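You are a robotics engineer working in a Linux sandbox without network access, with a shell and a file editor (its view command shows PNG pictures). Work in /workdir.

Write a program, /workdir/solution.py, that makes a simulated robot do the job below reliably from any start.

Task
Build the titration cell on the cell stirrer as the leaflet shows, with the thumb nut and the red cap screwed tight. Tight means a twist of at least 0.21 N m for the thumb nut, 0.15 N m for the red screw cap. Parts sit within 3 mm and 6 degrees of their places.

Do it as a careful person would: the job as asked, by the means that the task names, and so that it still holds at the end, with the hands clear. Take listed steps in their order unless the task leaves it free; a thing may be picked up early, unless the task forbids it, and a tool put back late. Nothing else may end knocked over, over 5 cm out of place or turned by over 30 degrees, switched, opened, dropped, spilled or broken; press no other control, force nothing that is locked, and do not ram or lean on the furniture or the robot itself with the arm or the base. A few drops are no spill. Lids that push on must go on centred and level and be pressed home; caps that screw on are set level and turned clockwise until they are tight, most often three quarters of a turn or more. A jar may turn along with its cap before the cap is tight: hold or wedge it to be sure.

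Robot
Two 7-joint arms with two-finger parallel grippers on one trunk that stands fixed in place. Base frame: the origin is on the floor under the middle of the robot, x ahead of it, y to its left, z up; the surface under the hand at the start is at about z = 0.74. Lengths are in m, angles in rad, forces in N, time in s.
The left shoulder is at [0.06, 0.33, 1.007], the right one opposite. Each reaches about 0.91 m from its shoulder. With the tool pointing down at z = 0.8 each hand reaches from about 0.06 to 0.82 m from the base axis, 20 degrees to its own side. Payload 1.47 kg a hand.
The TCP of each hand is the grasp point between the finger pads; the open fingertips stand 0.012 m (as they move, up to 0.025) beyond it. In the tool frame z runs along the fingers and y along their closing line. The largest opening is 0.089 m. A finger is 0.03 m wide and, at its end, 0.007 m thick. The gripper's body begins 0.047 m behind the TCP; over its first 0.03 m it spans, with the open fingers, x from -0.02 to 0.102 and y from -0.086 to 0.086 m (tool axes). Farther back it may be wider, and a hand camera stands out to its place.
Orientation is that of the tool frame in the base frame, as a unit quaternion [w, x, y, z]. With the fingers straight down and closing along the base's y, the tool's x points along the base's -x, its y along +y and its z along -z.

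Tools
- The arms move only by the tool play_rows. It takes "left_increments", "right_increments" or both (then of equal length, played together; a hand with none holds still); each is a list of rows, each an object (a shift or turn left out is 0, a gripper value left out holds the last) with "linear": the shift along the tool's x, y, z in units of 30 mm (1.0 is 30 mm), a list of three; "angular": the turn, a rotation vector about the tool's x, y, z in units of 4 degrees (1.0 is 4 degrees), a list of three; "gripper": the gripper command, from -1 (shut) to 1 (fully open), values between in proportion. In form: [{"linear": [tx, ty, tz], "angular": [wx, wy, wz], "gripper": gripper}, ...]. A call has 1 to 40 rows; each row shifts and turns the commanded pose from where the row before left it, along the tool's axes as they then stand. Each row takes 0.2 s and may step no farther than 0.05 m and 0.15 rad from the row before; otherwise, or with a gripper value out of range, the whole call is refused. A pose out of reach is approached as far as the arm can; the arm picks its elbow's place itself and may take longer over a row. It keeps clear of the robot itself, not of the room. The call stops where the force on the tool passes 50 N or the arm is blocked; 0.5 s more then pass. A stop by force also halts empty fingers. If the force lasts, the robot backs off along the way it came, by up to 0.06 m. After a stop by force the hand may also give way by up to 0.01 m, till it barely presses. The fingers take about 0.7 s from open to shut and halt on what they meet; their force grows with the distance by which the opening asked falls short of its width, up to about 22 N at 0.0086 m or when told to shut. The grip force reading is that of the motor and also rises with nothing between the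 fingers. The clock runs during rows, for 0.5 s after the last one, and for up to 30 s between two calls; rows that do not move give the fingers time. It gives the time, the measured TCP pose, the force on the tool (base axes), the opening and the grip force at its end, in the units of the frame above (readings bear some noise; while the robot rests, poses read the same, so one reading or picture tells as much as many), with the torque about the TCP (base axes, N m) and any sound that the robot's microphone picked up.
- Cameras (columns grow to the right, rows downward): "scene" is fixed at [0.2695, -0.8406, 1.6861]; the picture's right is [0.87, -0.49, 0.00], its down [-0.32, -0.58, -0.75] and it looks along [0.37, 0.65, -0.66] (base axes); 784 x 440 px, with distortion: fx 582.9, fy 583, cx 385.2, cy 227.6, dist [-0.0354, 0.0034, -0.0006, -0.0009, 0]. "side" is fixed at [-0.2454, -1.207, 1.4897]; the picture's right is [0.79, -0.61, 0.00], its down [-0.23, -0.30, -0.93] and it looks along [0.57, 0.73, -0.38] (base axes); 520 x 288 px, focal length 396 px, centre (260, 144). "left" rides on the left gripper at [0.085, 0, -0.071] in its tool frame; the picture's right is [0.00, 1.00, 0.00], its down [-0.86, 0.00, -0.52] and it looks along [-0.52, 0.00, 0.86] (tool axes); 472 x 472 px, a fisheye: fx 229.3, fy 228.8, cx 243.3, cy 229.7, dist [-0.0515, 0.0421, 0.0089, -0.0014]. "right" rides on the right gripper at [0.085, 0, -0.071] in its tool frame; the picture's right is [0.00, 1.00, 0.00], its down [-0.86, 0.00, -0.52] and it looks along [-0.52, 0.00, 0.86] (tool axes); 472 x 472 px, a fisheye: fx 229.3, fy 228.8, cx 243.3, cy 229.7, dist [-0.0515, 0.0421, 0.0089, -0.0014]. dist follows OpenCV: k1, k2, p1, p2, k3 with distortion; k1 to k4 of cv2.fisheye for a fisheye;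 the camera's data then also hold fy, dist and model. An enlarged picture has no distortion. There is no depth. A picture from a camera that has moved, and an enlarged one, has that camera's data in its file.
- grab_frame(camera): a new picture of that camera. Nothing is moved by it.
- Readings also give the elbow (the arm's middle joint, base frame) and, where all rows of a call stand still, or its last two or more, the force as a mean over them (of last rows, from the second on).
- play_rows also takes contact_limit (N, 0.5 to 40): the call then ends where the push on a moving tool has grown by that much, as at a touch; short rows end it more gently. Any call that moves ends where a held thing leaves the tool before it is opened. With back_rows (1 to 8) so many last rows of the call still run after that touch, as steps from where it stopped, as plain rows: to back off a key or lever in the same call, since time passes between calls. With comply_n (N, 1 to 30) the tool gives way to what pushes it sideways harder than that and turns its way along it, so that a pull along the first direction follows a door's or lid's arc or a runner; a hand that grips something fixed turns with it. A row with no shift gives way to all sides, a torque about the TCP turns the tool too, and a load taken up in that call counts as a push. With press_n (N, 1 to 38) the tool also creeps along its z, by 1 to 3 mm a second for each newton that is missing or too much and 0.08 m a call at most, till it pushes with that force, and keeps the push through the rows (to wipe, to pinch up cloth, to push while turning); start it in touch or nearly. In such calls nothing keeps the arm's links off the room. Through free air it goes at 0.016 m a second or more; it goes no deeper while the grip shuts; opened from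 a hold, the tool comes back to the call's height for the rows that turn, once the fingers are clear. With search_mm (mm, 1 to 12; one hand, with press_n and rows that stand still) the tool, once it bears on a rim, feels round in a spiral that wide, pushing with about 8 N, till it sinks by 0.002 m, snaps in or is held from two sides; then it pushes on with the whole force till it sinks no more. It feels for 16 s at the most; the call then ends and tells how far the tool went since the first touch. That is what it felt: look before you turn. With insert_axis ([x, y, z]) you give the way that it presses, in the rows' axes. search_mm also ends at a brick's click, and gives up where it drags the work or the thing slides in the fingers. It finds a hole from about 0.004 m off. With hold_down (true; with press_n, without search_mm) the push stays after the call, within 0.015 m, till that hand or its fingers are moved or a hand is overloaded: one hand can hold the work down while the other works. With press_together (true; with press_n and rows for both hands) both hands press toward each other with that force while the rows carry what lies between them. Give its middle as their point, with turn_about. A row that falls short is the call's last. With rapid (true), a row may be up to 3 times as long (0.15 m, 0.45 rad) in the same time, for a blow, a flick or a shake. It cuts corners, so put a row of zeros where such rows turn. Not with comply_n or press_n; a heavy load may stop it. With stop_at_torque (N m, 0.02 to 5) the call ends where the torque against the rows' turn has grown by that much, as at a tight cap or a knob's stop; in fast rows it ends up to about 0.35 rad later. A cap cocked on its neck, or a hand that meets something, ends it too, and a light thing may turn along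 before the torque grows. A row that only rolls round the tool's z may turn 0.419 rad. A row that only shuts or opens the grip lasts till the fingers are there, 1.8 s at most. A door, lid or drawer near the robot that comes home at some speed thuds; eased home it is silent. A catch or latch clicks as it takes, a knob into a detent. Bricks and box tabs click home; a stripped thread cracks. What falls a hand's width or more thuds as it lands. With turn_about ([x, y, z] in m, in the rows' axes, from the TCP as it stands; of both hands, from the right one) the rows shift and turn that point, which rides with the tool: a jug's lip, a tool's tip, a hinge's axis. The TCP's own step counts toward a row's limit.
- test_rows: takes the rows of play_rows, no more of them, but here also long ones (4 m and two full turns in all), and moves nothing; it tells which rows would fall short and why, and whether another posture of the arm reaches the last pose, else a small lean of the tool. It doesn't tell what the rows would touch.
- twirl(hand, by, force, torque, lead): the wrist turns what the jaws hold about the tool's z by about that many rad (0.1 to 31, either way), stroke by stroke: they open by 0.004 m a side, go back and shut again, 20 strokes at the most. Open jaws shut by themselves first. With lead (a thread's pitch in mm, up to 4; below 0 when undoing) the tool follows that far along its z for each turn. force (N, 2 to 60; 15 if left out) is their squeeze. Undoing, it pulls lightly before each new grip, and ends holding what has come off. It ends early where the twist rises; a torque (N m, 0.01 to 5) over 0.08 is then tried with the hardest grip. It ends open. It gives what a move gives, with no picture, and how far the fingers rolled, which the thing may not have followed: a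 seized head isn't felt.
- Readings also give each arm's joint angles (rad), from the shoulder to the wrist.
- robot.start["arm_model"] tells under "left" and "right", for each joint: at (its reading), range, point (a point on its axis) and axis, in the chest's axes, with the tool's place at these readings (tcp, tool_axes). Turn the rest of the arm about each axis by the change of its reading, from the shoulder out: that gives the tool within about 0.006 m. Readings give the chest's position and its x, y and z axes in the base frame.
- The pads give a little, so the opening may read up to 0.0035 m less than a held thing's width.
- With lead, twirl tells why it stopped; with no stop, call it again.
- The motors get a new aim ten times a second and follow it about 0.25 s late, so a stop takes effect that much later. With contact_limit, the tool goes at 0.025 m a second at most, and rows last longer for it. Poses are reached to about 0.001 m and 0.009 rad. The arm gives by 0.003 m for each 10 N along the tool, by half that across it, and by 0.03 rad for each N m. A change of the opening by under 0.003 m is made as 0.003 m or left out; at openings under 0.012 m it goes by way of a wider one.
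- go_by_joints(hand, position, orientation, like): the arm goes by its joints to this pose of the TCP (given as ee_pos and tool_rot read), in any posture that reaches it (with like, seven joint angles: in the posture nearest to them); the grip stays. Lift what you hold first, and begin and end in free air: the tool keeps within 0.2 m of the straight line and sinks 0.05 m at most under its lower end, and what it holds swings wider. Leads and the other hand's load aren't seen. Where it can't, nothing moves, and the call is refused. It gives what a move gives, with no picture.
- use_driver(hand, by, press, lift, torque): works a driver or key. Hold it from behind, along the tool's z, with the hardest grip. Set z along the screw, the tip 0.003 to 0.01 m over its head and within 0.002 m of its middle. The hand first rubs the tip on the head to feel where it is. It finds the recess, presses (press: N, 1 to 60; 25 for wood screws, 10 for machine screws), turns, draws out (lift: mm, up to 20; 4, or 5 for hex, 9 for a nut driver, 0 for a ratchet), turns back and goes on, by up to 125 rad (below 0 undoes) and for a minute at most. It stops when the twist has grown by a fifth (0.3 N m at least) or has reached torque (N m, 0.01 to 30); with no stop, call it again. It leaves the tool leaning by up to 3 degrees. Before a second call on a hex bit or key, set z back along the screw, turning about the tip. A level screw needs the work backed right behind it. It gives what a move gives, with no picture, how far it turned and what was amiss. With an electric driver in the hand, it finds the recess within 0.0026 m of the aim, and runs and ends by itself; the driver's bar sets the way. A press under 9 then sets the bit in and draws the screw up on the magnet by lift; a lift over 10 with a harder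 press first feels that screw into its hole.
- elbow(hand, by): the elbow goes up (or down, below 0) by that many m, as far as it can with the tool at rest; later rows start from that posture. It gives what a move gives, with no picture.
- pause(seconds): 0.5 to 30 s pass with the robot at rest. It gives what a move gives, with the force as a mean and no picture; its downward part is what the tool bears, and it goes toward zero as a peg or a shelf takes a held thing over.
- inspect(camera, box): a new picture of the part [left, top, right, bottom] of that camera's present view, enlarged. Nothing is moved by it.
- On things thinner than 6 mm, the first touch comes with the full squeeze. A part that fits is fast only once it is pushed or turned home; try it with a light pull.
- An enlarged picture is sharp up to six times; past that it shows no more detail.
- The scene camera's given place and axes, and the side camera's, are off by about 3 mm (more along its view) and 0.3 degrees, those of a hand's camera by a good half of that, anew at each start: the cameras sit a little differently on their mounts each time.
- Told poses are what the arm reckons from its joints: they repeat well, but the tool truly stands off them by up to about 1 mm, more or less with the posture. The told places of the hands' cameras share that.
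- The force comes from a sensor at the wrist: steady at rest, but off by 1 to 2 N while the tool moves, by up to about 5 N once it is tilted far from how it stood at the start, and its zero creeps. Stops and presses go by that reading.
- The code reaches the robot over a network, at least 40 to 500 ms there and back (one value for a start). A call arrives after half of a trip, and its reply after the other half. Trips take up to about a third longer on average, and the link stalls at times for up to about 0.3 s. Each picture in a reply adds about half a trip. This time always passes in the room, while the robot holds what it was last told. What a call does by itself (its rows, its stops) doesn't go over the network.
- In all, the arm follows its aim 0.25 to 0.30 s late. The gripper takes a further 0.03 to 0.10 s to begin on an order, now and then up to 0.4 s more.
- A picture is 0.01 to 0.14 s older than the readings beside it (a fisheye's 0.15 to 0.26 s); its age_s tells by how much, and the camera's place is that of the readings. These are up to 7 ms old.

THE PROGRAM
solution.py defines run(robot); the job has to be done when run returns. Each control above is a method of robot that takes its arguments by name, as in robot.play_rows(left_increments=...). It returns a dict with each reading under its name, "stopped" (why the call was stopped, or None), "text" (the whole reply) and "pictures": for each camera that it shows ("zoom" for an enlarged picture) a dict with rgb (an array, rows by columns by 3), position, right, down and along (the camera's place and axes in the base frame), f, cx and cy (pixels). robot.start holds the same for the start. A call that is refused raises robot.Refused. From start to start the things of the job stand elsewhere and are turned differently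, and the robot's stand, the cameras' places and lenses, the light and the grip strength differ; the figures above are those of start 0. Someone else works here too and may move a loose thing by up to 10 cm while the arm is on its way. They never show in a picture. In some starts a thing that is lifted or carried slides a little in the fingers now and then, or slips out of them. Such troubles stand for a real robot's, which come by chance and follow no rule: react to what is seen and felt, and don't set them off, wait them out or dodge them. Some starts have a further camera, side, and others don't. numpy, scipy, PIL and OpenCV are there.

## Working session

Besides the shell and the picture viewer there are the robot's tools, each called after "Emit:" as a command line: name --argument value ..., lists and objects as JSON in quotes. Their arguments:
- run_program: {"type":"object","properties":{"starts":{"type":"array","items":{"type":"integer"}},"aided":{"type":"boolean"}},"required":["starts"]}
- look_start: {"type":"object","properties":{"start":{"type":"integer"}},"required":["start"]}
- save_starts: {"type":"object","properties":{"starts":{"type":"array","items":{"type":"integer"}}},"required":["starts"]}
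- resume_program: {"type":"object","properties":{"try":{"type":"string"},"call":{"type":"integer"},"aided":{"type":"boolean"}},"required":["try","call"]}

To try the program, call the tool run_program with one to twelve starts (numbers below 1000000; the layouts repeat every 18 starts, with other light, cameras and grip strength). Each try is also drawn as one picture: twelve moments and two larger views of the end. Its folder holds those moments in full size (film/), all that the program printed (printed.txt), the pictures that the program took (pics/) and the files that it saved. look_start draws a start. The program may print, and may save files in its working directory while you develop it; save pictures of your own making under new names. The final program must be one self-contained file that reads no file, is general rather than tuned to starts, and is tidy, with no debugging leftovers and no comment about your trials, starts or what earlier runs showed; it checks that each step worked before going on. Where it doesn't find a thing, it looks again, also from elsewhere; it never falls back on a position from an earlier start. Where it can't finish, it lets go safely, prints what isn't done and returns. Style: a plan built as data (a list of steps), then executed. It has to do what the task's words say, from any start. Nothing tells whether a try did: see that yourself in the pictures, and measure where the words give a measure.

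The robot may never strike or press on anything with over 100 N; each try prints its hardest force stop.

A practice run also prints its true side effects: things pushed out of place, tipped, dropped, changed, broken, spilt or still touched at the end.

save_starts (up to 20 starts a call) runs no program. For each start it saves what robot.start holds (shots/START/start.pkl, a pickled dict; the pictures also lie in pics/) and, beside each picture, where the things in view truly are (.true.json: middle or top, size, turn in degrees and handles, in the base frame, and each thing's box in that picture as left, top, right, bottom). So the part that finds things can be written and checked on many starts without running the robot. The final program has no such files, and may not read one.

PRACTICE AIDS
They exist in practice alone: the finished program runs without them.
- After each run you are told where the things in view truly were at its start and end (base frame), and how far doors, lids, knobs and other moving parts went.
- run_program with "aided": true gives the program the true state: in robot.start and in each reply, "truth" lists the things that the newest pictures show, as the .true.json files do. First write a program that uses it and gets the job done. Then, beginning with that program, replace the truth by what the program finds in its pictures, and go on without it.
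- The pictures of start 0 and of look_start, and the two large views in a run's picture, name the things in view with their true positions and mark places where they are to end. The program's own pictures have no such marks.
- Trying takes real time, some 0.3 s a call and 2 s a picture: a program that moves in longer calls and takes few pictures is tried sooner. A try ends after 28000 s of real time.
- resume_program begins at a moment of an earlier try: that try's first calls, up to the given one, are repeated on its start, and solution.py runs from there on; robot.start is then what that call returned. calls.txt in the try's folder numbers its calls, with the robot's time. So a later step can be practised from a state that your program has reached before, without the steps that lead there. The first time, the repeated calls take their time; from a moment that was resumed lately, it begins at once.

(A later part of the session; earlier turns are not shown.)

```bash
cd /workdir; cat src/e_room.py
```

```text
# ---------------------------------------------------------------- the room: where things are, and ways round them

LEANS = np.radians(np.arange(0, 41, 5))
HEADINGS = np.radians(np.arange(0, 360, 10))
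OFFSETS = np.array([-9.0, -4.5, 0.0, 4.5, 9.0])     # of a part's axis from the middle of the pads, mm
TALLEST = TABLE + 0.11                              # no loose part reaches higher
TO_TAKE, TO_LEAVE = 10 * MM, 5 * MM                 # how much wider than a part the fingers open
NEIGHBOUR = Kind((Solid(5, 0, 30, at=(0, -300), half=(400, 290)), Solid(5, 0, 270, at=(250, -350), half=(150, 290))))
RESTING_HAND = Kind((Solid(100, 0, 900),))


def grasps_of(grip):
    """Tool poses in a part's frame, by lean, offset and heading, and how poor a hold each gives."""
    sine = np.sin(LEANS)[:, None]
    crossing = grip.floor + (OFFSETS + 16) * sine       # the height at which the pads' end crosses the part's axis
    overlap = np.minimum(grip.top - crossing, (15 - OFFSETS) / (sine + 1e-6))
    anchors = pose_of(np.r_[grip.at, 0] * MM) @ lift(crossing * MM)
    tools = pose_of(-np.outer(OFFSETS * MM, [1, 0, 0]) - fingertip(grip.width * MM) * UP)
    poses = anchors[:, :, None] @ attitude(HEADINGS[None, None], LEANS[:, None, None]) @ tools[None, :, None]
    cost = 1.7 * LEANS[:, None] + np.abs(OFFSETS + 12 * sine) / 15 + 0.3 * (6 - overlap).clip(0)
    # a part held off its middle would tip between the fingers unless they close along that line
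    tipping = 0.04 * np.abs(np.c_[np.cos(HEADINGS), np.sin(HEADINGS)] @ grip.at)
    return poses, np.where(overlap < 3, np.inf, cost)[..., None] + tipping


def righting_grasps(grip):
    """Tool poses in a toppled part's frame, by lean and offset, with the fingers pointing to its foot; their cost."""
    leans, offsets = np.radians([-35, -25, -15, -5, 55, 60, 65]), np.arange(0, 19, 3)
    corner = 16 * np.abs(np.sin(leans))[:, None]        # how far the pads' lowest corner is under their end's middle
    ends = pose_of(MM * np.stack(np.broadcast_arrays(offsets - corner, 0, grip.floor + corner), -1))
    poses = ends @ attitude(np.pi * (leans > 0), leans)[:, None] @ lift(-fingertip(grip.width * MM))
    return poses[:, :, None], offsets[:, None] / 6


class Room:
    """What is known of the things on the table, and the planning that goes by it."""

    def __init__(self, arms):
        self.arms = arms
        self.where = {}     # poses of the things that are not in a hand
        self.on = {}        # what a thing stands in or on, if not the table

    def frame(self, name):
        """A thing's pose; the base frame for None, which stands for the table."""
        return self.where[name] if name else np.eye(4)

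    def pose_at(self, place):
        support, seat = place
        return self.frame(support) @ seat

    def put(self, name, place):
        self.where[name] = self.pose_at(place)
        if place[0]:
            self.on[name] = place[0]

    def remove(self, name):
        """Forgets where a thing is; gives what it stood on."""
        self.where.pop(name, None)
        return self.on.pop(name, None)

    def move(self, name, pose):
        """Notes a thing's new pose, and those of the things that stand on it."""
        for other in [other for other, base in self.on.items() if base == name]:
            self.move(other, pose @ inverse(self.where[name]) @ self.where[other])
        self.where[name] = pose

    def stack_under(self, name):
        """A thing and what it stands on, down to the one that stands on the table."""
        return [name] + (self.stack_under(self.on[name]) if name in self.on else [])

    def found(self, name, pose):
        """Notes a thing's new pose, and shifts along all that stands with it."""
        lowest = self.stack_under(name)[-1]
        self.move(lowest, pose @ inverse(self.where[name]) @ self.where[lowest])

    def outlines(self):
        return [carry(pose, solid.hull()) for name, pose in self.where.items() for solid in KINDS[name].body]

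    def free_spot(self, near):
        """A pose on the table, well away from all things and not far from a point."""
        spots = lattice((0.38, -0.3, TABLE), (0.68, 0.3, TABLE), 0.02)
        room = np.min([norm((spots - pose[:3, 3])[:, :2], axis=1) - KINDS[name].extent
                       for name, pose in self.where.items() if name != "leaflet"], 0)
        return pose_of(spots[np.argmax(room.clip(max=0.1) - 0.15 * norm(spots - near, axis=1))])

    def screens(self, name):
        """Outlines of what may stand between a camera and the upper edges of a thing."""
        level = carry(self.where[name], KINDS[name].rim)[:, 2].min()
        hulls = [carry(pose, solid.hull()) for other, pose in self.where.items() if other not in (name, "leaflet")
                 for solid in KINDS[other].body if np.isinf(solid.wall)]
        return [np.maximum(hull, (-np.inf, -np.inf, level)) for hull in hulls if hull[:, 2].max() > level + 2 * MM]

    def clearance(self, arm, poses, points, without=None, upward=1.0):
        """For each tool pose, the smallest gap between points of the tool frame and anything else."""
        points = carry(poses.astype(np.float32), points.astype(np.float32))
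        x, y, z = points.reshape(-1, 3).T
        gaps = np.minimum(np.minimum(FRONT_WALL - x, LEFT_WALL - y), np.minimum(upward * (z - TABLE), FAR))
        things = [(KINDS[name], pose) for name, pose in self.where.items() if name != without]
        things += [(RESTING_HAND, pose_of((*other.home[:2, 3], TABLE))) for other in self.arms if other is not arm]
        for kind, pose in things + [(NEIGHBOUR, pose_of((0.6, -0.42, TABLE)))]:
            gaps = np.minimum(gaps, kind.gap(pose, points.reshape(-1, 3), upward))
        return gaps.reshape(points.shape[:-1]).min(-1)

    def moving_points(self, arm):
        points = hand_points(arm.read("width"), 0.009)
        return np.r_[points, carry(arm.load.in_hand, arm.load.kind.points)] if arm.load else points

    def above(self, arm, pose):
        """The lowest pose straight over this one at which the hand and its load are in free air."""
        poses = lift(np.arange(0.01, 0.2, 0.005)) @ pose
        gaps = self.clearance(arm, poses, self.moving_points(arm)).clip(max=0.018)
        return poses[np.argmax(gaps - 0.001 * (arm.kinematics.solve(poses)[1] - 2).clip(0))]

    def over(self, arm, name):
        """The hand's pose brought over a thing, and turned about the vertical no more than the arm needs."""
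        turns = HEADINGS - np.pi
        poses = spin(turns) @ arm.aim
        poses[:, :3, 3] = self.where[name][:3, 3] + KINDS[name].height * UP
        strain = arm.kinematics.solve(lift(0.1) @ poses)[1].clip(max=20)
        return self.above(arm, poses[np.argmin(strain + 3 * np.abs(turns))])

    def route(self, arm, goal):
        """Poses and postures through which the arm gets to a pose by its joints, clear of everything."""
        def raised(pose):
            inward = (arm.kinematics.points[0] - pose[:3, 3]) * (1, 1, 0)
            return [pose_of(height * (UP + slant * inward / norm(inward))) @ pose
                    for height in (0.03, 0.06, 0.1, 0.15, 0.2) for slant in (0.0, 0.5)]

        stops = np.array([arm.pose, *raised(arm.pose), arm.hub, *raised(goal), goal])
        angles, strain = arm.kinematics.solve(stops)
        if np.isinf(strain[-1]):
            raise Trouble(f"the {arm.side} arm does not reach its goal")
        angles[0], points = arm.read("joint angles"), self.moving_points(arm)
        elbow_limit = max(ELBOW_LIMIT, arm.read("elbow")[1] + 3 * MM)
        at_start, at_goal = self.clearance(arm, stops[[0, -1]], points)
        needed = min(0.014, 0.8 * at_start, 0.8 * max(at_goal, 0))

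        @cache
        def is_free(first, second):
            tools, joints, _ = arm.kinematics.forward(np.linspace(angles[first], angles[second], 30))
            tools[:, :3, 3] += np.linspace(*(stops[[first, second], :3, 3] - tools[[0, -1], :3, 3]), 30)
            return joints[:, 3, 1].max() < elbow_limit and self.clearance(arm, tools, points).min() > needed

        usable = np.flatnonzero(np.isfinite(strain))
        choices = [[[]] + [[stop] for stop in usable if low <= stop < high]
                   for low, high in itertools.pairwise((1, 11, 12, 22))]
        routes = [[0, *sum(via, []), 22] for via in itertools.product(*choices)]
        routes.sort(key=lambda route: (norm(np.diff(stops[route, :3, 3], axis=0), axis=1) + 0.03).sum())
        for route in routes:
            if all(is_free(*leg) for leg in itertools.pairwise(route)):
                return list(zip(stops[route[1:]], angles[route[1:]]))
        raise Trouble(f"the {arm.side} arm has no free way to its goal")

    def hidden(self, arm, poses, name):
        """For each tool pose, the share of a thing's edges that the fingers, the load or other things hide."""
        targets = carry(self.where[name], KINDS[name].rim)
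        eyes = carry(poses, CAMERA[None])
        sights = eyes[:, :, None] + (targets - eyes)[:, :, None] * np.linspace(0.1, 0.96, 36)[:, None]
        sights = sights.reshape(len(poses), -1, 3)
        hidden = np.min([KINDS[other].gap(at, sights.reshape(-1, 3)) for other, at in self.where.items()
                         if other != name], 0) < 0
        local = carry(inverse(poses), sights).reshape(-1, 3)
        for low, high in finger_boxes(arm.read("width")):
            hidden |= ((local > low - MM) & (local < high + MM)).all(1)
        if arm.load:
            local = carry(inverse(arm.load.in_hand), local)
            hidden |= (arm.load.kind.gap(np.eye(4), local) < 2 * MM) & (local[:, 2] > 0)
        return hidden.reshape(len(poses), len(targets), -1).any(2).mean(1)

    def vantage(self, arm, pose, name):
        """A pose near this one from which the camera sees a thing past the load and the other things."""
        heading = spin(np.arctan2(pose[1, 0], pose[0, 0]))
        shifts = carry(heading, lattice((-0.12, -0.09, 0.0), (0.0, 0.09, 0.12), 0.0301))
        poses = pose_of(shifts) @ pose
        toward = carry(inverse(poses) @ self.where[name], KINDS[name].rim).mean(1) - CAMERA
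        askew = np.arccos(toward @ MOUNT[:3, 2] / norm(toward, axis=1) * 0.999)
        cost = 4 * self.hidden(arm, poses, name) + 6 * norm(shifts, axis=1) + askew ** 2
        cost += 0.3 * arm.kinematics.solve(poses)[1]
        cost[self.clearance(arm, poses, self.moving_points(arm)) < 0.015] = np.inf
        return poses[cost.argmin()] if np.isfinite(cost.min()) else pose

    def plan_calibration(self, arm):
        """A thing, and tool poses over it from which looks at it tell the most about the camera's error."""
        options = []
        for name in set(self.where) - {"rack", "leaflet", "glass", "black electrode", "drying tube"}:
            point, chosen = carry(self.where[name], KINDS[name].rim).mean(0), []
            level = max(self.where[name][2, 3] + KINDS[name].height, TALLEST) + 0.05
            for back in (0.0, CAMERA[0]):
                poses = pose_of((*point[:2], level)) @ attitude(HEADINGS, 0.0) @ pose_of((-back, 0, 0))
                angles, strain = arm.kinematics.solve(poses)
                usable = np.flatnonzero((strain < 1.5) & (self.hidden(arm, poses, name) < 0.15)
                                        & (self.clearance(arm, poses, self.moving_points(arm)) > 0.015))
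                usable = usable[np.argsort(angles[usable, 6] * (-1 if back else 1))]
                chosen += [poses[index] for index in usable[::max(1, (len(usable) - 1) // 2)]]
            if len(chosen) > 3:
                options.append((-np.linalg.slogdet(camera_equations(np.array(chosen), point)[0])[1], name, chosen))
        return cheapest(options, f"the {arm.side} camera has nothing to be set by")

    def effort(self, arm, name, tools, spare, headroom):
        """The cost of working on a part at tool poses (by lean, offset and heading) and of rising from there."""
        plain = tools[:, tools.shape[1] // 2, None]
        strain = arm.kinematics.solve(np.array([plain, lift(headroom) @ plain]))[1].max(0)
        cost = np.repeat(strain, tools.shape[1], 1)
        points = hand_points(min(FULL_OPENING, KINDS[name].grip.width * MM + spare), 0.0045)
        gaps = self.clearance(arm, tools[np.isfinite(cost)], points, without=name, upward=3.0)
        cost[np.isfinite(cost)] += np.where(gaps > 0.3 * MM, 4 * MM / gaps.clip(0.3 * MM), np.inf)
        return cost

    def headroom(self, name):
        """How far over its grasp the hand waits for a last look at a part."""
        kind, foot = KINDS[name], self.where[name][2, 3]
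        return max(foot + kind.height, TALLEST) - foot - kind.grip.floor * MM

    def plan_transfer(self, name, seat, depth):
        """The arm, and its tool's pose in the part's frame, that move a part best."""
        kind, (grasps, hold) = KINDS[name], grasps_of(KINDS[name].grip)
        if kind.upright:
            hold[..., np.abs(np.sin(HEADINGS)) > 0.1] = np.inf
        options = []
        for arm in self.arms:
            taking = hold + self.effort(arm, name, self.where[name] @ grasps, TO_TAKE, self.headroom(name))
            leaving = self.effort(arm, name, seat @ grasps, TO_LEAVE, depth + 0.03)
            total = taking + (leaving.min(2, keepdims=True) if kind.round else leaving)
            options.append((total.min(), arm, grasps[np.unravel_index(total.argmin(), total.shape)]))
        return cheapest(options, f"no grasp takes the {name} to its place")

    def ways_to_right(self, name, lying, seat, depth):
        """For each arm, the cost of standing a toppled part up at a seat, and the tool's pose in the part's frame."""
        grasps, hold = righting_grasps(KINDS[name].grip)
        standing = seat @ spin(HEADINGS) @ inverse(pose_of(*KINDS[name].upright)) @ grasps
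        for arm in self.arms:
            total = hold + self.effort(arm, name, lying @ grasps, TO_TAKE, self.headroom(name))
            total += self.effort(arm, name, standing, TO_LEAVE, depth + 0.03).min(2, keepdims=True)
            yield total.min(), arm, grasps[np.unravel_index(total.argmin(), total.shape)]

    def plan_righting(self, name, seat, depth):
        return cheapest(self.ways_to_right(name, self.where[name], seat, depth), f"no grasp stands the {name} up")

    def plan_layover(self, name, seat, depth):
        """A free pose on the table from which a toppled part is stood up better than from its own, if there is one."""
        spots = self.free_spot((self.where[name] + seat)[:3, 3] / 2) @ spin(HEADINGS[::3])
        options = [(cost, None) for cost, *_ in self.ways_to_right(name, self.where[name], seat, depth)]
        options += [(cost + 4, spot) for spot in spots for cost, *_ in self.ways_to_right(name, spot, seat, depth)]
        return cheapest(options, f"no grasp stands the {name} up")[0]

    def plan_seating(self, arm, seat, depth, drag=(0.0, 0.0, 0.0)):
        """The best turn for the held part at a seat; if it is to drag, the fingers should close along that way."""
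        load = arm.load
        if not load.kind.round:
            return np.eye(4)
        tools = lift(2.5 * MM) @ seat @ spin(HEADINGS) @ inverse(load.in_hand)
        cost = self.effort(arm, load.name, tools[None, None], TO_LEAVE, depth + 0.03)[0, 0]
        cost += 6 * norm(np.cross(tools[:, :3, 1], drag), axis=1) ** 2
        return cheapest(zip(cost, spin(HEADINGS)), f"the {load.name} cannot be brought to its place")[0]

    def plan_strokes(self, name, tight):
        """The arm, its tool's pose in a screw part's frame at the start of a stroke, and the stroke's angle."""
        grasps, hold = grasps_of(KINDS[name].grip)
        options = []
        for arm in self.arms:
            worst = cost = hold + self.effort(arm, name, tight @ grasps, TO_TAKE, 0.04)
            for count in range(1, 14):
                worst = np.maximum(worst, np.roll(cost, count, 2))
                best = np.unravel_index(worst.argmin(), worst.shape)
                options.append((worst[best] + 12 / count, arm, grasps[best], count * HEADINGS[1]))
        return cheapest(options, f"no grasp turns the {name}")


def cheapest(options, complaint):
    cost, *choice = min(options, key=lambda option: option[0], default=[np.inf])
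    if np.isinf(cost):
        raise Trouble(complaint)
    return choice
```

```bash
cd /workdir; cat src/f_job.py
```

```text
# ---------------------------------------------------------------- skills

SURVEY_SPOTS = {"left": np.array([(0.70, 0.28), (0.46, 0.28), (0.62, 0.06)]),
                "right": np.array([(0.70, -0.20), (0.46, -0.26), (0.46, 0.0)])}
SURVEY_SHIFTS = ((0.0, 0.0), (0.04, -0.05), (-0.04, 0.03))
SEEN, LIKELY, SURE = 0.33, 0.45, 0.6    # likenesses: of a thing in its place, and of one that a search has found
CLOSE_SCALES = MM * np.array([3.0, 1.5, 0.7])
TRIAL_SPOTS = [spin(2.4 * count)[:3, 0] * np.sqrt(count) * 0.8 * MM for count in range(20)]     # a sunflower spiral


def apart(name, first, second):
    """How far two poses of a thing are apart, at those of its edges where that is the most."""
    return norm(carry(first - second, KINDS[name].rim), axis=1).max()


def depth_in(place):
    """How deep a part stands in the place where it is kept."""
    support, seat = place
    return RACK_TOP - seat[2, 3] if support == "rack" else 0.0


class Job:
    """The skills of which the steps are made."""

    def __init__(self, robot):
        readings = dict(robot.start)
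        self.arms = [Arm(robot, side, readings) for side in ("left", "right")]
        self.room = Room(self.arms)
        self.where = self.room.where
        self.lost = {}      # the loads that have slipped out of the fingers and are not yet found, by name

    def go(self, arm, goal):
        if not np.allclose(goal, arm.aim):
            for pose, angles in self.room.route(arm, goal):
                arm.swing(pose, angles)

    def rise(self, arm):
        arm.glide(self.room.above(arm, arm.aim), 0.008)

    def park(self, arm):
        if norm(arm.pose[:3, 3] - arm.home[:3, 3]) > 0.02:
            self.go(arm, arm.home)

    def arm_near(self, name):
        return min(self.arms, key=lambda arm: norm((arm.pose - self.where[name])[:3, 3]))

    def make_way_for(self, arm):
        for other in self.arms:
            if other is not arm:
                self.park(other)

    # -------- finding things

    def overlook(self, arm, spot, screens=()):
        """A wide picture from high over a spot of the table, or from as near to that as the arm gets."""
        shoulder = arm.kinematics.points[0, :2]
        heading = np.arctan2(*(spot - shoulder)[::-1])
        shifts, turns = lattice((-0.15, -0.12), (0.15, 0.12), 0.0301), np.array([0.0, -0.5, 0.5])
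        poses = (pose_of(np.c_[spot + shifts, np.full(len(shifts), 1.16)])[:, None] @ attitude(heading + turns, 0.26)
                 @ pose_of(-CAMERA))
        cost = arm.kinematics.solve(poses)[1] + 12 * norm(shifts, axis=1)[:, None] + 0.4 * np.abs(turns)
        self.go(arm, poses[np.unravel_index(cost.argmin(), cost.shape)])
        arm.rest()
        return arm.look(np.array([[*spot, TABLE]]), 0.22, [*arm.screens(), *screens])

    def survey(self, shift, screens=()):
        """Pictures of the whole bench."""
        views = []
        for arm in self.arms:
            arm.open_to(FULL_OPENING)
            for spot in SURVEY_SPOTS[arm.side] + shift:
                views.append(self.overlook(arm, spot, screens))
                arm.white = views[-1].white
            self.park(arm)
        return views

    def find_kit(self):
        for shift in SURVEY_SHIFTS:
            views = self.survey(shift)
            for name in set(LOOSE) - set(self.where):
                stance = lift(TABLE) @ (LEAFLET_STANCE if name == "leaflet" else np.eye(4))
                pose, score = search(views, KINDS[name], stance, BENCH)
                if score > LIKELY:
                    self.where[name] = pose
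            if set(LOOSE) <= set(self.where):
                break
        else:
            raise Trouble(f"not to be seen: {', '.join(sorted(set(LOOSE) - set(self.where)))}")

        def filled(rack):
            return {name: pose_of(carry(rack, MM * np.array([slot]))[0]) for name, slot in RACKED.items()}

        self.where.update(max(map(filled, self.where["rack"] @ HALF_TURNS), key=lambda parts: sum(
            likeness(views, KINDS[name].edges, pose[None], 4 * MM)[0] for name, pose in parts.items())))
        self.room.on.update(dict.fromkeys(RACKED, "rack"))

    def search_again(self, view, name, reach):
        """The best pose in a picture for a thing that has been moved, with its likeness."""
        old = self.where[name]
        area = np.clip(old[:2, 3] + [[-reach], [reach]], *BENCH)
        pose, score = search([view], KINDS[name], lift(old[2, 3]), area)
        if KINDS[name].round:
            pose[:3, :3] = old[:3, :3]
        elif name == "rack":
            pose = max(pose @ HALF_TURNS, key=lambda turned: turned[:3, 0] @ old[:3, 0])
        return pose, score

    def review(self, arm, spot):
        """Looks down on a spot and notes what has been moved round it; tells whether all was in its place."""
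        view, unmoved = self.overlook(arm, spot), True
        for name, old in list(self.where.items()):
            kind = KINDS[name]
            if name in self.room.on or name == "leaflet" or norm(old[:2, 3] - spot) > 0.2:
                continue
            if likeness([view], kind.edges, old[None], max(4, kind.grain) * MM)[0] < 0.3:
                pose, score = self.search_again(view, name, 0.12)
                if score > SURE:
                    self.room.found(name, pose)
                    unmoved = False
        return unmoved

    def seek(self, arm, name):
        """Looks for a thing that is no longer where it was: round that place, then all over the bench."""
        stack = self.room.stack_under(name)
        name = next((other for other in stack if not KINDS[other].round), stack[-1])
        finds = []
        for spot in (self.where[name][:2, 3], *SURVEY_SPOTS[arm.side]):
            finds.append(self.search_again(self.overlook(arm, spot), name, np.inf))
            if finds[-1][1] > SURE:
                break
        pose, score = max(finds, key=lambda find: find[1])
        if score > LIKELY:
            self.room.found(name, pose)
        elif score < SEEN / 2 or apart(name, pose, self.where[name]) > 8 * MM:
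            raise Trouble(f"the {name} is not to be seen")

    def measure(self, arm, name):
        """Takes a close look at a thing where it should be; gives its pose, or None if it is not there."""
        kind = KINDS[name]
        arm.rest()
        view = arm.look(carry(self.where[name], kind.rim), 0.015, arm.screens() + self.room.screens(name))
        nearby = pose_of(MM * lattice((-9, -9, 0), (9, 9, 0), 3)) @ self.where[name]
        pose = nearby[likeness([view], kind.edges, nearby, 3 * MM).argmax()]
        pose, _ = refine([view], kind.edges, pose, ways_on_table(kind), CLOSE_SCALES)
        seen = likeness([view], kind.edges, pose[None], 2 * MM)[0] > SEEN
        return pose if seen and norm((pose - self.where[name])[:3, 3]) < 12 * MM else None

    def check_hold(self, arm):
        """Looks whether the held part has swivelled in the fingers, and if so notes how it now sits."""
        kind, held = arm.load.kind, arm.pose @ arm.load.in_hand
        lever = held[:3, :3] @ np.r_[kind.grip.at, 0] * MM
        ways = np.array([[*UP, 0, 0, 0], np.r_[np.cross(lever, UP), UP] / kind.extent])
        arm.rest()
        view = arm.look(carry(held, kind.points), 0.012, arm.screens(with_load=False))
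        pose, score = refine([view], kind.edges, held, ways, CLOSE_SCALES)
        if score > SEEN / 2 and norm(rotvec_of(pose @ inverse(held))) > 0.02:
            arm.load.in_hand = inverse(arm.pose) @ pose

    def confirm(self, arm, name, pose):
        """Notes a thing's place as seen from a tool pose; tells whether it was about where it was thought to be."""
        self.go(arm, pose)
        seen = self.measure(arm, name)
        if seen is None:
            self.go(arm, self.room.vantage(arm, lift(0.05) @ pose, name))
            seen = self.measure(arm, name)
        if seen is None:
            self.seek(arm, name)
            return False
        shift = apart(name, seen, self.where[name])
        self.room.found(name, seen)
        return shift < 8 * MM

    def sight(self, arm, name, near):
        """Finds a thing's exact place from a vantage near the pose that `near` gives."""
        for _ in range(3):
            if self.confirm(arm, name, self.room.vantage(arm, near(), name)):
                return
        raise Trouble(f"the {name} does not stay where it is seen")

    def is_seated(self, arm, name, tolerance):
        """Looks, if need be from several heights, whether a part is where it was left."""
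        for height in (0.0, 0.05, 0.05):
            self.go(arm, self.room.vantage(arm, lift(height) @ arm.aim, name))
            pose = self.measure(arm, name)
            if pose is not None and apart(name, pose, self.where[name]) < tolerance:
                return True
        return False

    def look_into(self, arm, name):
        """Looks from above at a part that lies in a vessel; notes its pose and gives its stance."""
        vessel = self.room.on[name]
        self.make_way_for(arm)
        self.sight(arm, vessel, lambda: self.room.vantage(arm, self.room.over(arm, vessel), name))
        self.go(arm, self.room.vantage(arm, arm.aim, name))
        arm.rest()
        view = arm.look(carry(self.where[name], KINDS[name].rim), 0.02, arm.screens() + self.room.screens(name))
        area = self.where[vessel][:2, 3] + [[-0.012], [0.012]]
        score, stance, pose = search_fallen([view], name, self.where[name][2, 3], area)
        if score < LIKELY:
            raise Trouble(f"the {name} is not seen in the {vessel}")
        self.where[name] = refine([view], KINDS[stance].edges, pose, ways_on_table(KINDS[stance]), CLOSE_SCALES)[0]
        return stance

    # -------- handling things

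    def close_on(self, arm, name, grasp):
        """Lowers the open fingers round a part and grips it; gives the part's pose in the tool frame."""
        grip, goal = KINDS[name].grip, self.where[name] @ grasp
        arm.glide(lift(arm.aim[2, 3] - goal[2, 3]) @ goal)
        if arm.sink_to(goal[2, 3], 6.0) > 3 * MM:
            raise Trouble(f"a finger met something beside the {name}")
        arm.open_to(0.0)
        if not -4 < arm.read("width") / MM - grip.width < 1.5:
            raise Trouble(f"the fingers did not close on the {name}")
        in_hand = inverse(arm.pose) @ self.where[name]
        in_hand[1, 3] -= carry(in_hand, MM * np.r_[grip.at, grip.top][None])[0, 1]
        return in_hand

    def grip(self, name, plan, target, depth):
        """Closes a hand on a part, with the grasp that `plan` gives for taking it to a place; gives that arm."""
        reviewed = False
        for _ in range(5):
            arm, grasp = plan(name, self.room.pose_at(target), depth)
            self.make_way_for(arm)
            if not reviewed:
                reviewed = True
                if not self.review(arm, self.where[name][:2, 3]):
                    continue
            arm.open_to(KINDS[name].grip.width * MM + TO_TAKE)
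            hover = self.room.above(arm, lift(self.room.headroom(name)) @ self.where[name] @ grasp)
            if self.confirm(arm, name, hover):
                self.go(arm, hover)
                in_hand = self.close_on(arm, name, grasp)
                support = self.room.remove(name)
                arm.load = Load(name, in_hand, (support, inverse(self.room.frame(support)) @ arm.pose @ in_hand))
                return arm
        raise Trouble(f"the {name} does not stay where it is seen")

    def take(self, name, target, depth):
        """Picks a part up for a place; gives the arm that holds it."""
        if name in self.lost:
            self.retrieve(name)
        arm = self.grip(name, self.room.plan_transfer, target, depth)
        self.rise(arm)
        return arm

    def aim_at(self, arm, place, depth, drag=(0.0, 0.0, 0.0)):
        """Sights a place and the held part; gives the tool's pose that brings the part there."""
        def goal():
            return self.room.pose_at(place) @ turn @ inverse(arm.load.in_hand)

        turn = self.room.plan_seating(arm, self.room.pose_at(place), depth, drag)
        if place[0]:
            self.sight(arm, place[0], lambda: self.room.above(arm, lift(depth) @ goal()))
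        if not arm.load.kind.round:
            self.check_hold(arm)
        return goal()

    def find_entry(self, arm, goal, depth):
        """Tries spots round the goal by light touches until the held part enters; gives the goal there."""
        for spot in TRIAL_SPOTS:
            entry = pose_of(spot) @ lift(depth) @ goal
            arm.glide(lift(arm.aim[2, 3] - entry[2, 3]) @ entry)
            if not arm.glide(lift(-10 * MM) @ entry, 0.0013, contact_limit=2.5):
                return lift(-depth) @ entry
            arm.glide(lift(max(4 * MM, entry[2, 3] + 2 * MM - arm.aim[2, 3])) @ arm.aim)
        raise Trouble(f"the {arm.load.name} does not enter its place")

    def lower(self, arm, goal, depth):
        """Lowers the held part until it bears, into a hole if `depth` is given; tells whether it is home.

        A part that goes deep finds its entry by touches, as rubbing would tilt it in the fingers. One that has slid
        in the fingers is home while the tool is a little short of its goal, or past it.
        """
        def sink():
            return arm.sink_to(goal[2, 3] - 8 * MM) - 8 * MM

        self.go(arm, self.room.above(arm, lift(depth) @ goal))
        idle, deep = arm.read("wrist_force")[2], depth > 0.02
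        if deep:
            goal = self.find_entry(arm, goal, depth)
        short = sink()
        if depth and not deep and short > 1.5 * MM:
            arm.feel()
            short = sink()
        arm.ease(idle)
        return -5 * MM < short < np.clip((depth or np.inf) - 3 * MM, 1.5 * MM, 6 * MM)

    def let_go(self, arm, place):
        """Leaves the held part at a place: opens the fingers a little and draws them straight up."""
        load, arm.load = arm.load, None
        self.room.put(load.name, place)
        arm.open_to(load.kind.grip.width * MM + TO_LEAVE)
        self.rise(arm)

    def put_down(self, arm, place):
        """Leaves the held part on the table or in the rack."""
        for _ in range(2):
            self.rise(arm)
            if self.lower(arm, self.aim_at(arm, place, depth_in(place)), depth_in(place)) or not place[0]:
                return self.let_go(arm, place)
        raise Trouble(f"the {arm.load.name} does not go back into the {place[0]}")

    # -------- getting over troubles

    def give_up_for_lost(self, load):
        self.room.remove(load.name)
        self.lost[load.name] = load

    def put_back(self, arm):
        """Leaves the held part where it was taken from or, failing that, on a free spot of the table."""
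        load = arm.load
        try:
            self.put_down(arm, load.origin)
        except Trouble:
            if not arm.holds:
                raise
            self.put_down(arm, (None, self.room.free_spot(arm.pose[:3, 3])))
            self.give_up_for_lost(load)

    def trace(self, arm):
        """Looks whether a part that has slipped out of the fingers has fallen straight to its origin or its target."""
        load, last = arm.load, arm.pose @ arm.load.in_hand
        distance, place = min(((norm((self.room.pose_at(place) - last)[:2, 3]), place)
                               for place in (load.origin, load.target) if place), key=lambda pair: pair[0])
        self.let_go(arm, place)
        if distance > 0.03 or not self.is_seated(arm, load.name, np.inf):
            self.give_up_for_lost(load)

    def retrieve(self, name):
        """Searches the bench for a lost part, and sees to it that it stands."""
        finds = []
        for stance in stances(name):
            self.room.remove(stance)
        self.make_way_for(self.arms[0])
        for shift in SURVEY_SHIFTS:
            finds.append(search_fallen(self.survey(shift, self.room.outlines()), name, TABLE, BENCH))
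            if finds[-1][0] > SURE:
                break
        score, stance, pose = max(finds, key=lambda find: find[0])
        if score < LIKELY:
            raise Trouble(f"the {name} is not to be found")
        self.where[stance] = pose
        if stance == name:
            del self.lost[name]
        else:
            self.stand_up(name, stance)

    def stand_up(self, name, stance):
        """Stands a lost part up where it was taken from. If it lies awkwardly, it is first laid on a free spot."""
        origin = self.lost[name].origin
        layover = self.room.plan_layover(stance, self.room.pose_at(origin), depth_in(origin))
        if layover is not None:
            self.put_down(self.grip(stance, self.room.plan_transfer, (None, layover), 0.0), (None, layover))
        arm = self.grip(stance, self.room.plan_righting, origin, depth_in(origin))
        arm.load = replace(self.lost.pop(name), in_hand=arm.load.in_hand @ pose_of(*KINDS[stance].upright))
        self.put_back(arm)
        if name in self.lost:
            raise Trouble(f"the {name} cannot be put back")

    def recover(self):
        """Leaves both hands empty and in free air."""
        for arm in self.arms:
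            arm.aim = arm.pose
            if arm.holds:
                self.put_back(arm)
            elif arm.load:
                self.trace(arm)
            elif arm.pose[2, 3] < 1.05:
                arm.open_to(arm.read("width") + TO_LEAVE * (arm.read("finger_force") > 3))
                self.rise(arm)
```

```bash
cd /workdir; cat src/g_steps.py
```

```text
# ---------------------------------------------------------------- the steps

class Survey:
    """Finds the things of the kit."""

    def __str__(self):
        return "find the kit"

    def __call__(self, job):
        job.find_kit()


@dataclass(frozen=True)
class Calibrate:
    """Finds how a camera sits on its hand, from looks at one thing while the hand turns and shifts over it."""
    side: str

    def __str__(self):
        return f"set the {self.side} camera"

    def __call__(self, job):
        arm = next(arm for arm in job.arms if arm.side == self.side)
        job.make_way_for(arm)
        name, poses = job.room.plan_calibration(arm)
        tools, points = [], []
        for pose in poses:
            job.go(arm, pose)
            seen = job.measure(arm, name)
            if seen is None:
                job.seek(arm, name)
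                raise Trouble(f"the {name} does not stay where it is seen")
            tools.append(arm.pose)
            points.append(carry(seen, KINDS[name].rim).mean(0))
            job.room.found(name, pose_of(np.mean(points, 0) - points[-1]) @ seen)
        normal, shifts = camera_equations(np.array(tools), np.mean(points, 0))
        scatter = (points - np.mean(points, 0))[:, :2].ravel()
        error = np.linalg.solve(normal, shifts.T @ scatter)
        if np.abs(shifts @ error - scatter).max() > 0.8 * MM:
            raise Trouble(f"the looks at the {name} do not agree")
        arm.mount = nudged(arm.mount, error[None])[0]


@dataclass(frozen=True)
class Fit:
    """Takes a part and sets it into or onto its base."""
    part: str
    base: str
    seat: tuple             # where its foot comes to rest, in the base's frame
    depth: float            # how far it goes in

    def __str__(self):
        return f"fit the {self.part}"

    @property
    def place(self):
        return self.base, pose_of(MM * np.array(self.seat))

    def fetch(self, job, fall=0.0):
        """Takes the part and sights its base; gives the arm, and its tool's goal."""
        release = self.base, lift(fall) @ self.place[1]
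        arm = job.take(self.part, release, self.depth * MM)
        arm.load.target = self.place
        return arm, job.aim_at(arm, release, self.depth * MM)

    def __call__(self, job):
        arm, goal = self.fetch(job)
        if not job.lower(arm, goal, self.depth * MM):
            raise Trouble(f"the {self.part} does not go in")
        job.let_go(arm, self.place)
        if not job.is_seated(arm, self.part, 4 * MM):
            raise Trouble(f"the {self.part} is not seen in its place")


@dataclass(frozen=True)
class Drop(Fit):
    """Takes a part as deep into its base as the fingers go, and lets go of it there."""
    fall: float

    def __call__(self, job):
        if job.room.on.get(self.part) != self.base:
            arm, goal = self.fetch(job, self.fall * MM)
            job.go(arm, job.room.above(arm, lift(self.depth * MM) @ goal))
            arm.sink_to(goal[2, 3], 4.0)
            job.let_go(arm, self.place)
        job.look_into(job.arm_near(self.base), self.part)


@dataclass(frozen=True)
class Centre:
    """Brings a part to lie flat in the middle of its vessel, with the tip of a rod pressed on it."""
    part: str
    rod: str
    tolerance: float

    def __str__(self):
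        return f"centre the {self.part}"

    @staticmethod
    def steady(way, closing):
        """The way, turned if need be toward the fingers' closing line: a drag across it would tilt the rod."""
        closing = closing * np.copysign(1, closing @ way)
        return carry(spin(np.clip(np.arcsin(np.cross(closing, way)[2]), -0.5, 0.5)), closing[None])[0]

    def __call__(self, job):
        vessel, arm = job.room.on[self.part], job.arm_near(self.part)
        slack, way = 2.5 * MM, np.zeros(3)      # how far the rod goes before the part follows, and its last way
        for tolerance in MM * np.linspace(self.tolerance, 1.6 * self.tolerance, 12):
            stance = job.look_into(arm, self.part)
            top = job.where[self.part] @ lift(KINDS[stance].height)
            offset, axis, flat = (top - job.where[vessel])[:3, 3] * (1, 1, 0), top[:3, 0], stance == self.part
            if flat and norm(offset) < tolerance:
                return job.recover()
            # a part on its edge is tipped over, toward the middle
            shift = -offset if flat else axis * (offset @ axis - np.copysign(14 * MM, offset @ axis)) - offset
            place = vessel, inverse(job.where[vessel]) @ top
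            depth = KINDS[vessel].height - place[1][2, 3]
            if not arm.load:
                arm = job.take(self.rod, place, depth)
            goal = job.aim_at(arm, place, depth, shift / norm(shift))
            if flat:
                slack = np.clip(slack - 0.7 * offset @ way, MM, 6 * MM)
                way = self.steady(shift / norm(shift), goal[:3, 1])
                shift = way * (shift @ way + slack)
            if job.lower(arm, goal, 0.0):
                arm.press_along(shift, 5.0)
            elif flat:
                raise Trouble(f"the {self.rod} does not meet the {self.part}")
            job.rise(arm)
        raise Trouble(f"the {self.part} does not come to lie in the middle")


@dataclass(frozen=True)
class Screw:
    """Turns a part that rests on its thread clockwise, stroke by stroke, until it is tight."""
    part: str
    pitch: float
    seat: float             # about the height of its foot in its base's frame, when it is tight
    torque: float           # what counts as tight

    def __str__(self):
        return f"screw the {self.part} tight"

    def tighten(self, arm, pivot, idle, stroke):
        """Turns on in small steps while the part resists; tells whether it got tight, with some to spare."""
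        for count in range(int(min(stroke, 0.8) / 0.05)):
            arm.turn(pivot, 0.05)
            twist = arm.twist(pivot) - idle
            if twist > self.torque + 0.08:
                return True
            if count > 4 and twist < 0.06:
                break
        return False

    def __call__(self, job):
        name, where, opening = self.part, job.where, KINDS[self.part].grip.width * MM + TO_TAKE
        lowest = where[job.room.on[name]][2, 3] + self.seat * MM
        travel = where[name][2, 3] - lowest
        arm, grasp, stroke = job.room.plan_strokes(name, lift(-travel) @ where[name])
        job.make_way_for(arm)
        arm.open_to(opening)
        job.sight(arm, name, lambda: job.room.above(arm, lift(0.03) @ where[name] @ grasp))
        job.go(arm, job.room.above(arm, lift(0.015) @ where[name] @ grasp))
        job.close_on(arm, name, grasp)
        pivot, turned = inverse(grasp)[:3, 3] + 8 * MM * grasp[2, :3], 0.0

        def regrip(angle):
            """Takes a new hold at the start of the stroke; gives the twist that the empty hand reads there."""
            start = where[name] @ grasp
            arm.open_to(opening)
            arm.turn(pivot, -angle)
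            arm.swing(start, arm.kinematics.solve(start)[0])
            idle = arm.twist(pivot)
            arm.open_to(0.0)
            if arm.read("width") / MM < KINDS[name].grip.width - 4:
                raise Trouble(f"the fingers did not close on the {name}")
            return idle

        while turned < 2 * np.pi * (travel / MM / self.pitch + 2):
            before = arm.pose
            snug = arm.turn(pivot, stroke, comply_n=1.5, stop_at_torque=0.12)
            motion = arm.pose @ inverse(before)
            angle = -rotvec_of(motion)[2]
            turned += angle
            if angle > 0.45:
                axis = np.linalg.solve(np.eye(2) - spin(-angle)[:2, :2], (arm.pose - spin(-angle) @ before)[:2, 3])
                job.room.found(name, pose_of((*(axis - where[name][:2, 3]) * angle / 4, 0)) @ where[name])
            where[name] = lift(-min(angle * self.pitch * MM / (2 * np.pi), where[name][2, 3] - lowest)) @ where[name]
            idle = regrip(angle)
            if snug or angle < stroke - 0.2:
                before = arm.pose
                if self.tighten(arm, pivot, idle, stroke):
                    if where[name][2, 3] - lowest > 4 * MM:
                        raise Trouble(f"the {name} binds before it is down")
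                    arm.open_to(opening - TO_TAKE + TO_LEAVE)
                    return job.rise(arm)
                regrip(-rotvec_of(arm.pose @ inverse(before))[2])
        raise Trouble(f"the {name} does not get tight")


class Withdraw:
    """Leaves the hands empty and clear of the work."""

    def __str__(self):
        return "take the hands away"

    def __call__(self, job):
        job.recover()
        for arm in job.arms:
            job.park(arm)


PLAN = [
    Survey(),
    Calibrate("left"),
    Calibrate("right"),
    Fit("glass", "stirrer", (0, 0, 42), 16),
    Drop("disc", "glass", (0, 0, 4), 48, fall=49),
    Centre("disc", "gas tube", 1.5),
    Fit("lid", "stirrer", (0, 0, 135), 38),
    Fit("thumb nut", "lid", (*POST, 43), 3),
    Screw("thumb nut", 1.25, 35.3, 0.21),
    Fit("septum", "lid", (*NECK, 34), 7),
    Fit("red cap", "lid", (*NECK, 38), 11),
    Screw("red cap", 3.0, 31.0, 0.15),
    Fit("right sleeve", "lid", (*RIGHT_PORT, 7), 12),
    Fit("left sleeve", "lid", (*LEFT_PORT, 7), 12),
    Fit("wide sleeve", "lid", (*WIDE_PORT, 7), 12),
    Fit("black electrode", "left sleeve", (0, 0, -43), 64),
    Fit("gas tube", "right sleeve", (0, 0, -43), 64),
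    Fit("generator", "wide sleeve", (0, 0, -43), 64),
    Fit("drying tube", "generator", (0, 0, 78), 12),
    Withdraw(),
]
TRIES = 4
DISPENSABLE = (Calibrate, Centre)       # the steps after one of these can be done without it


def attempt(job, step):
    """Does a step, starting it afresh after each trouble; tells whether it got done."""
    troubles = []
    for _ in range(TRIES):
        try:
            if troubles:
                job.recover()
            step(job)
            return True
        except Trouble as trouble:
            troubles.append(trouble)
    print(f"Could not {step}: {troubles[-1]}.")
    return False


def run(robot):
    job = Job(robot)
    for index, step in enumerate(PLAN):
        if not attempt(job, step):
            attempt(job, Withdraw())
            if not isinstance(step, DISPENSABLE):
                print(f"Not done: {'; '.join(map(str, PLAN[index:]))}.")
                return
```

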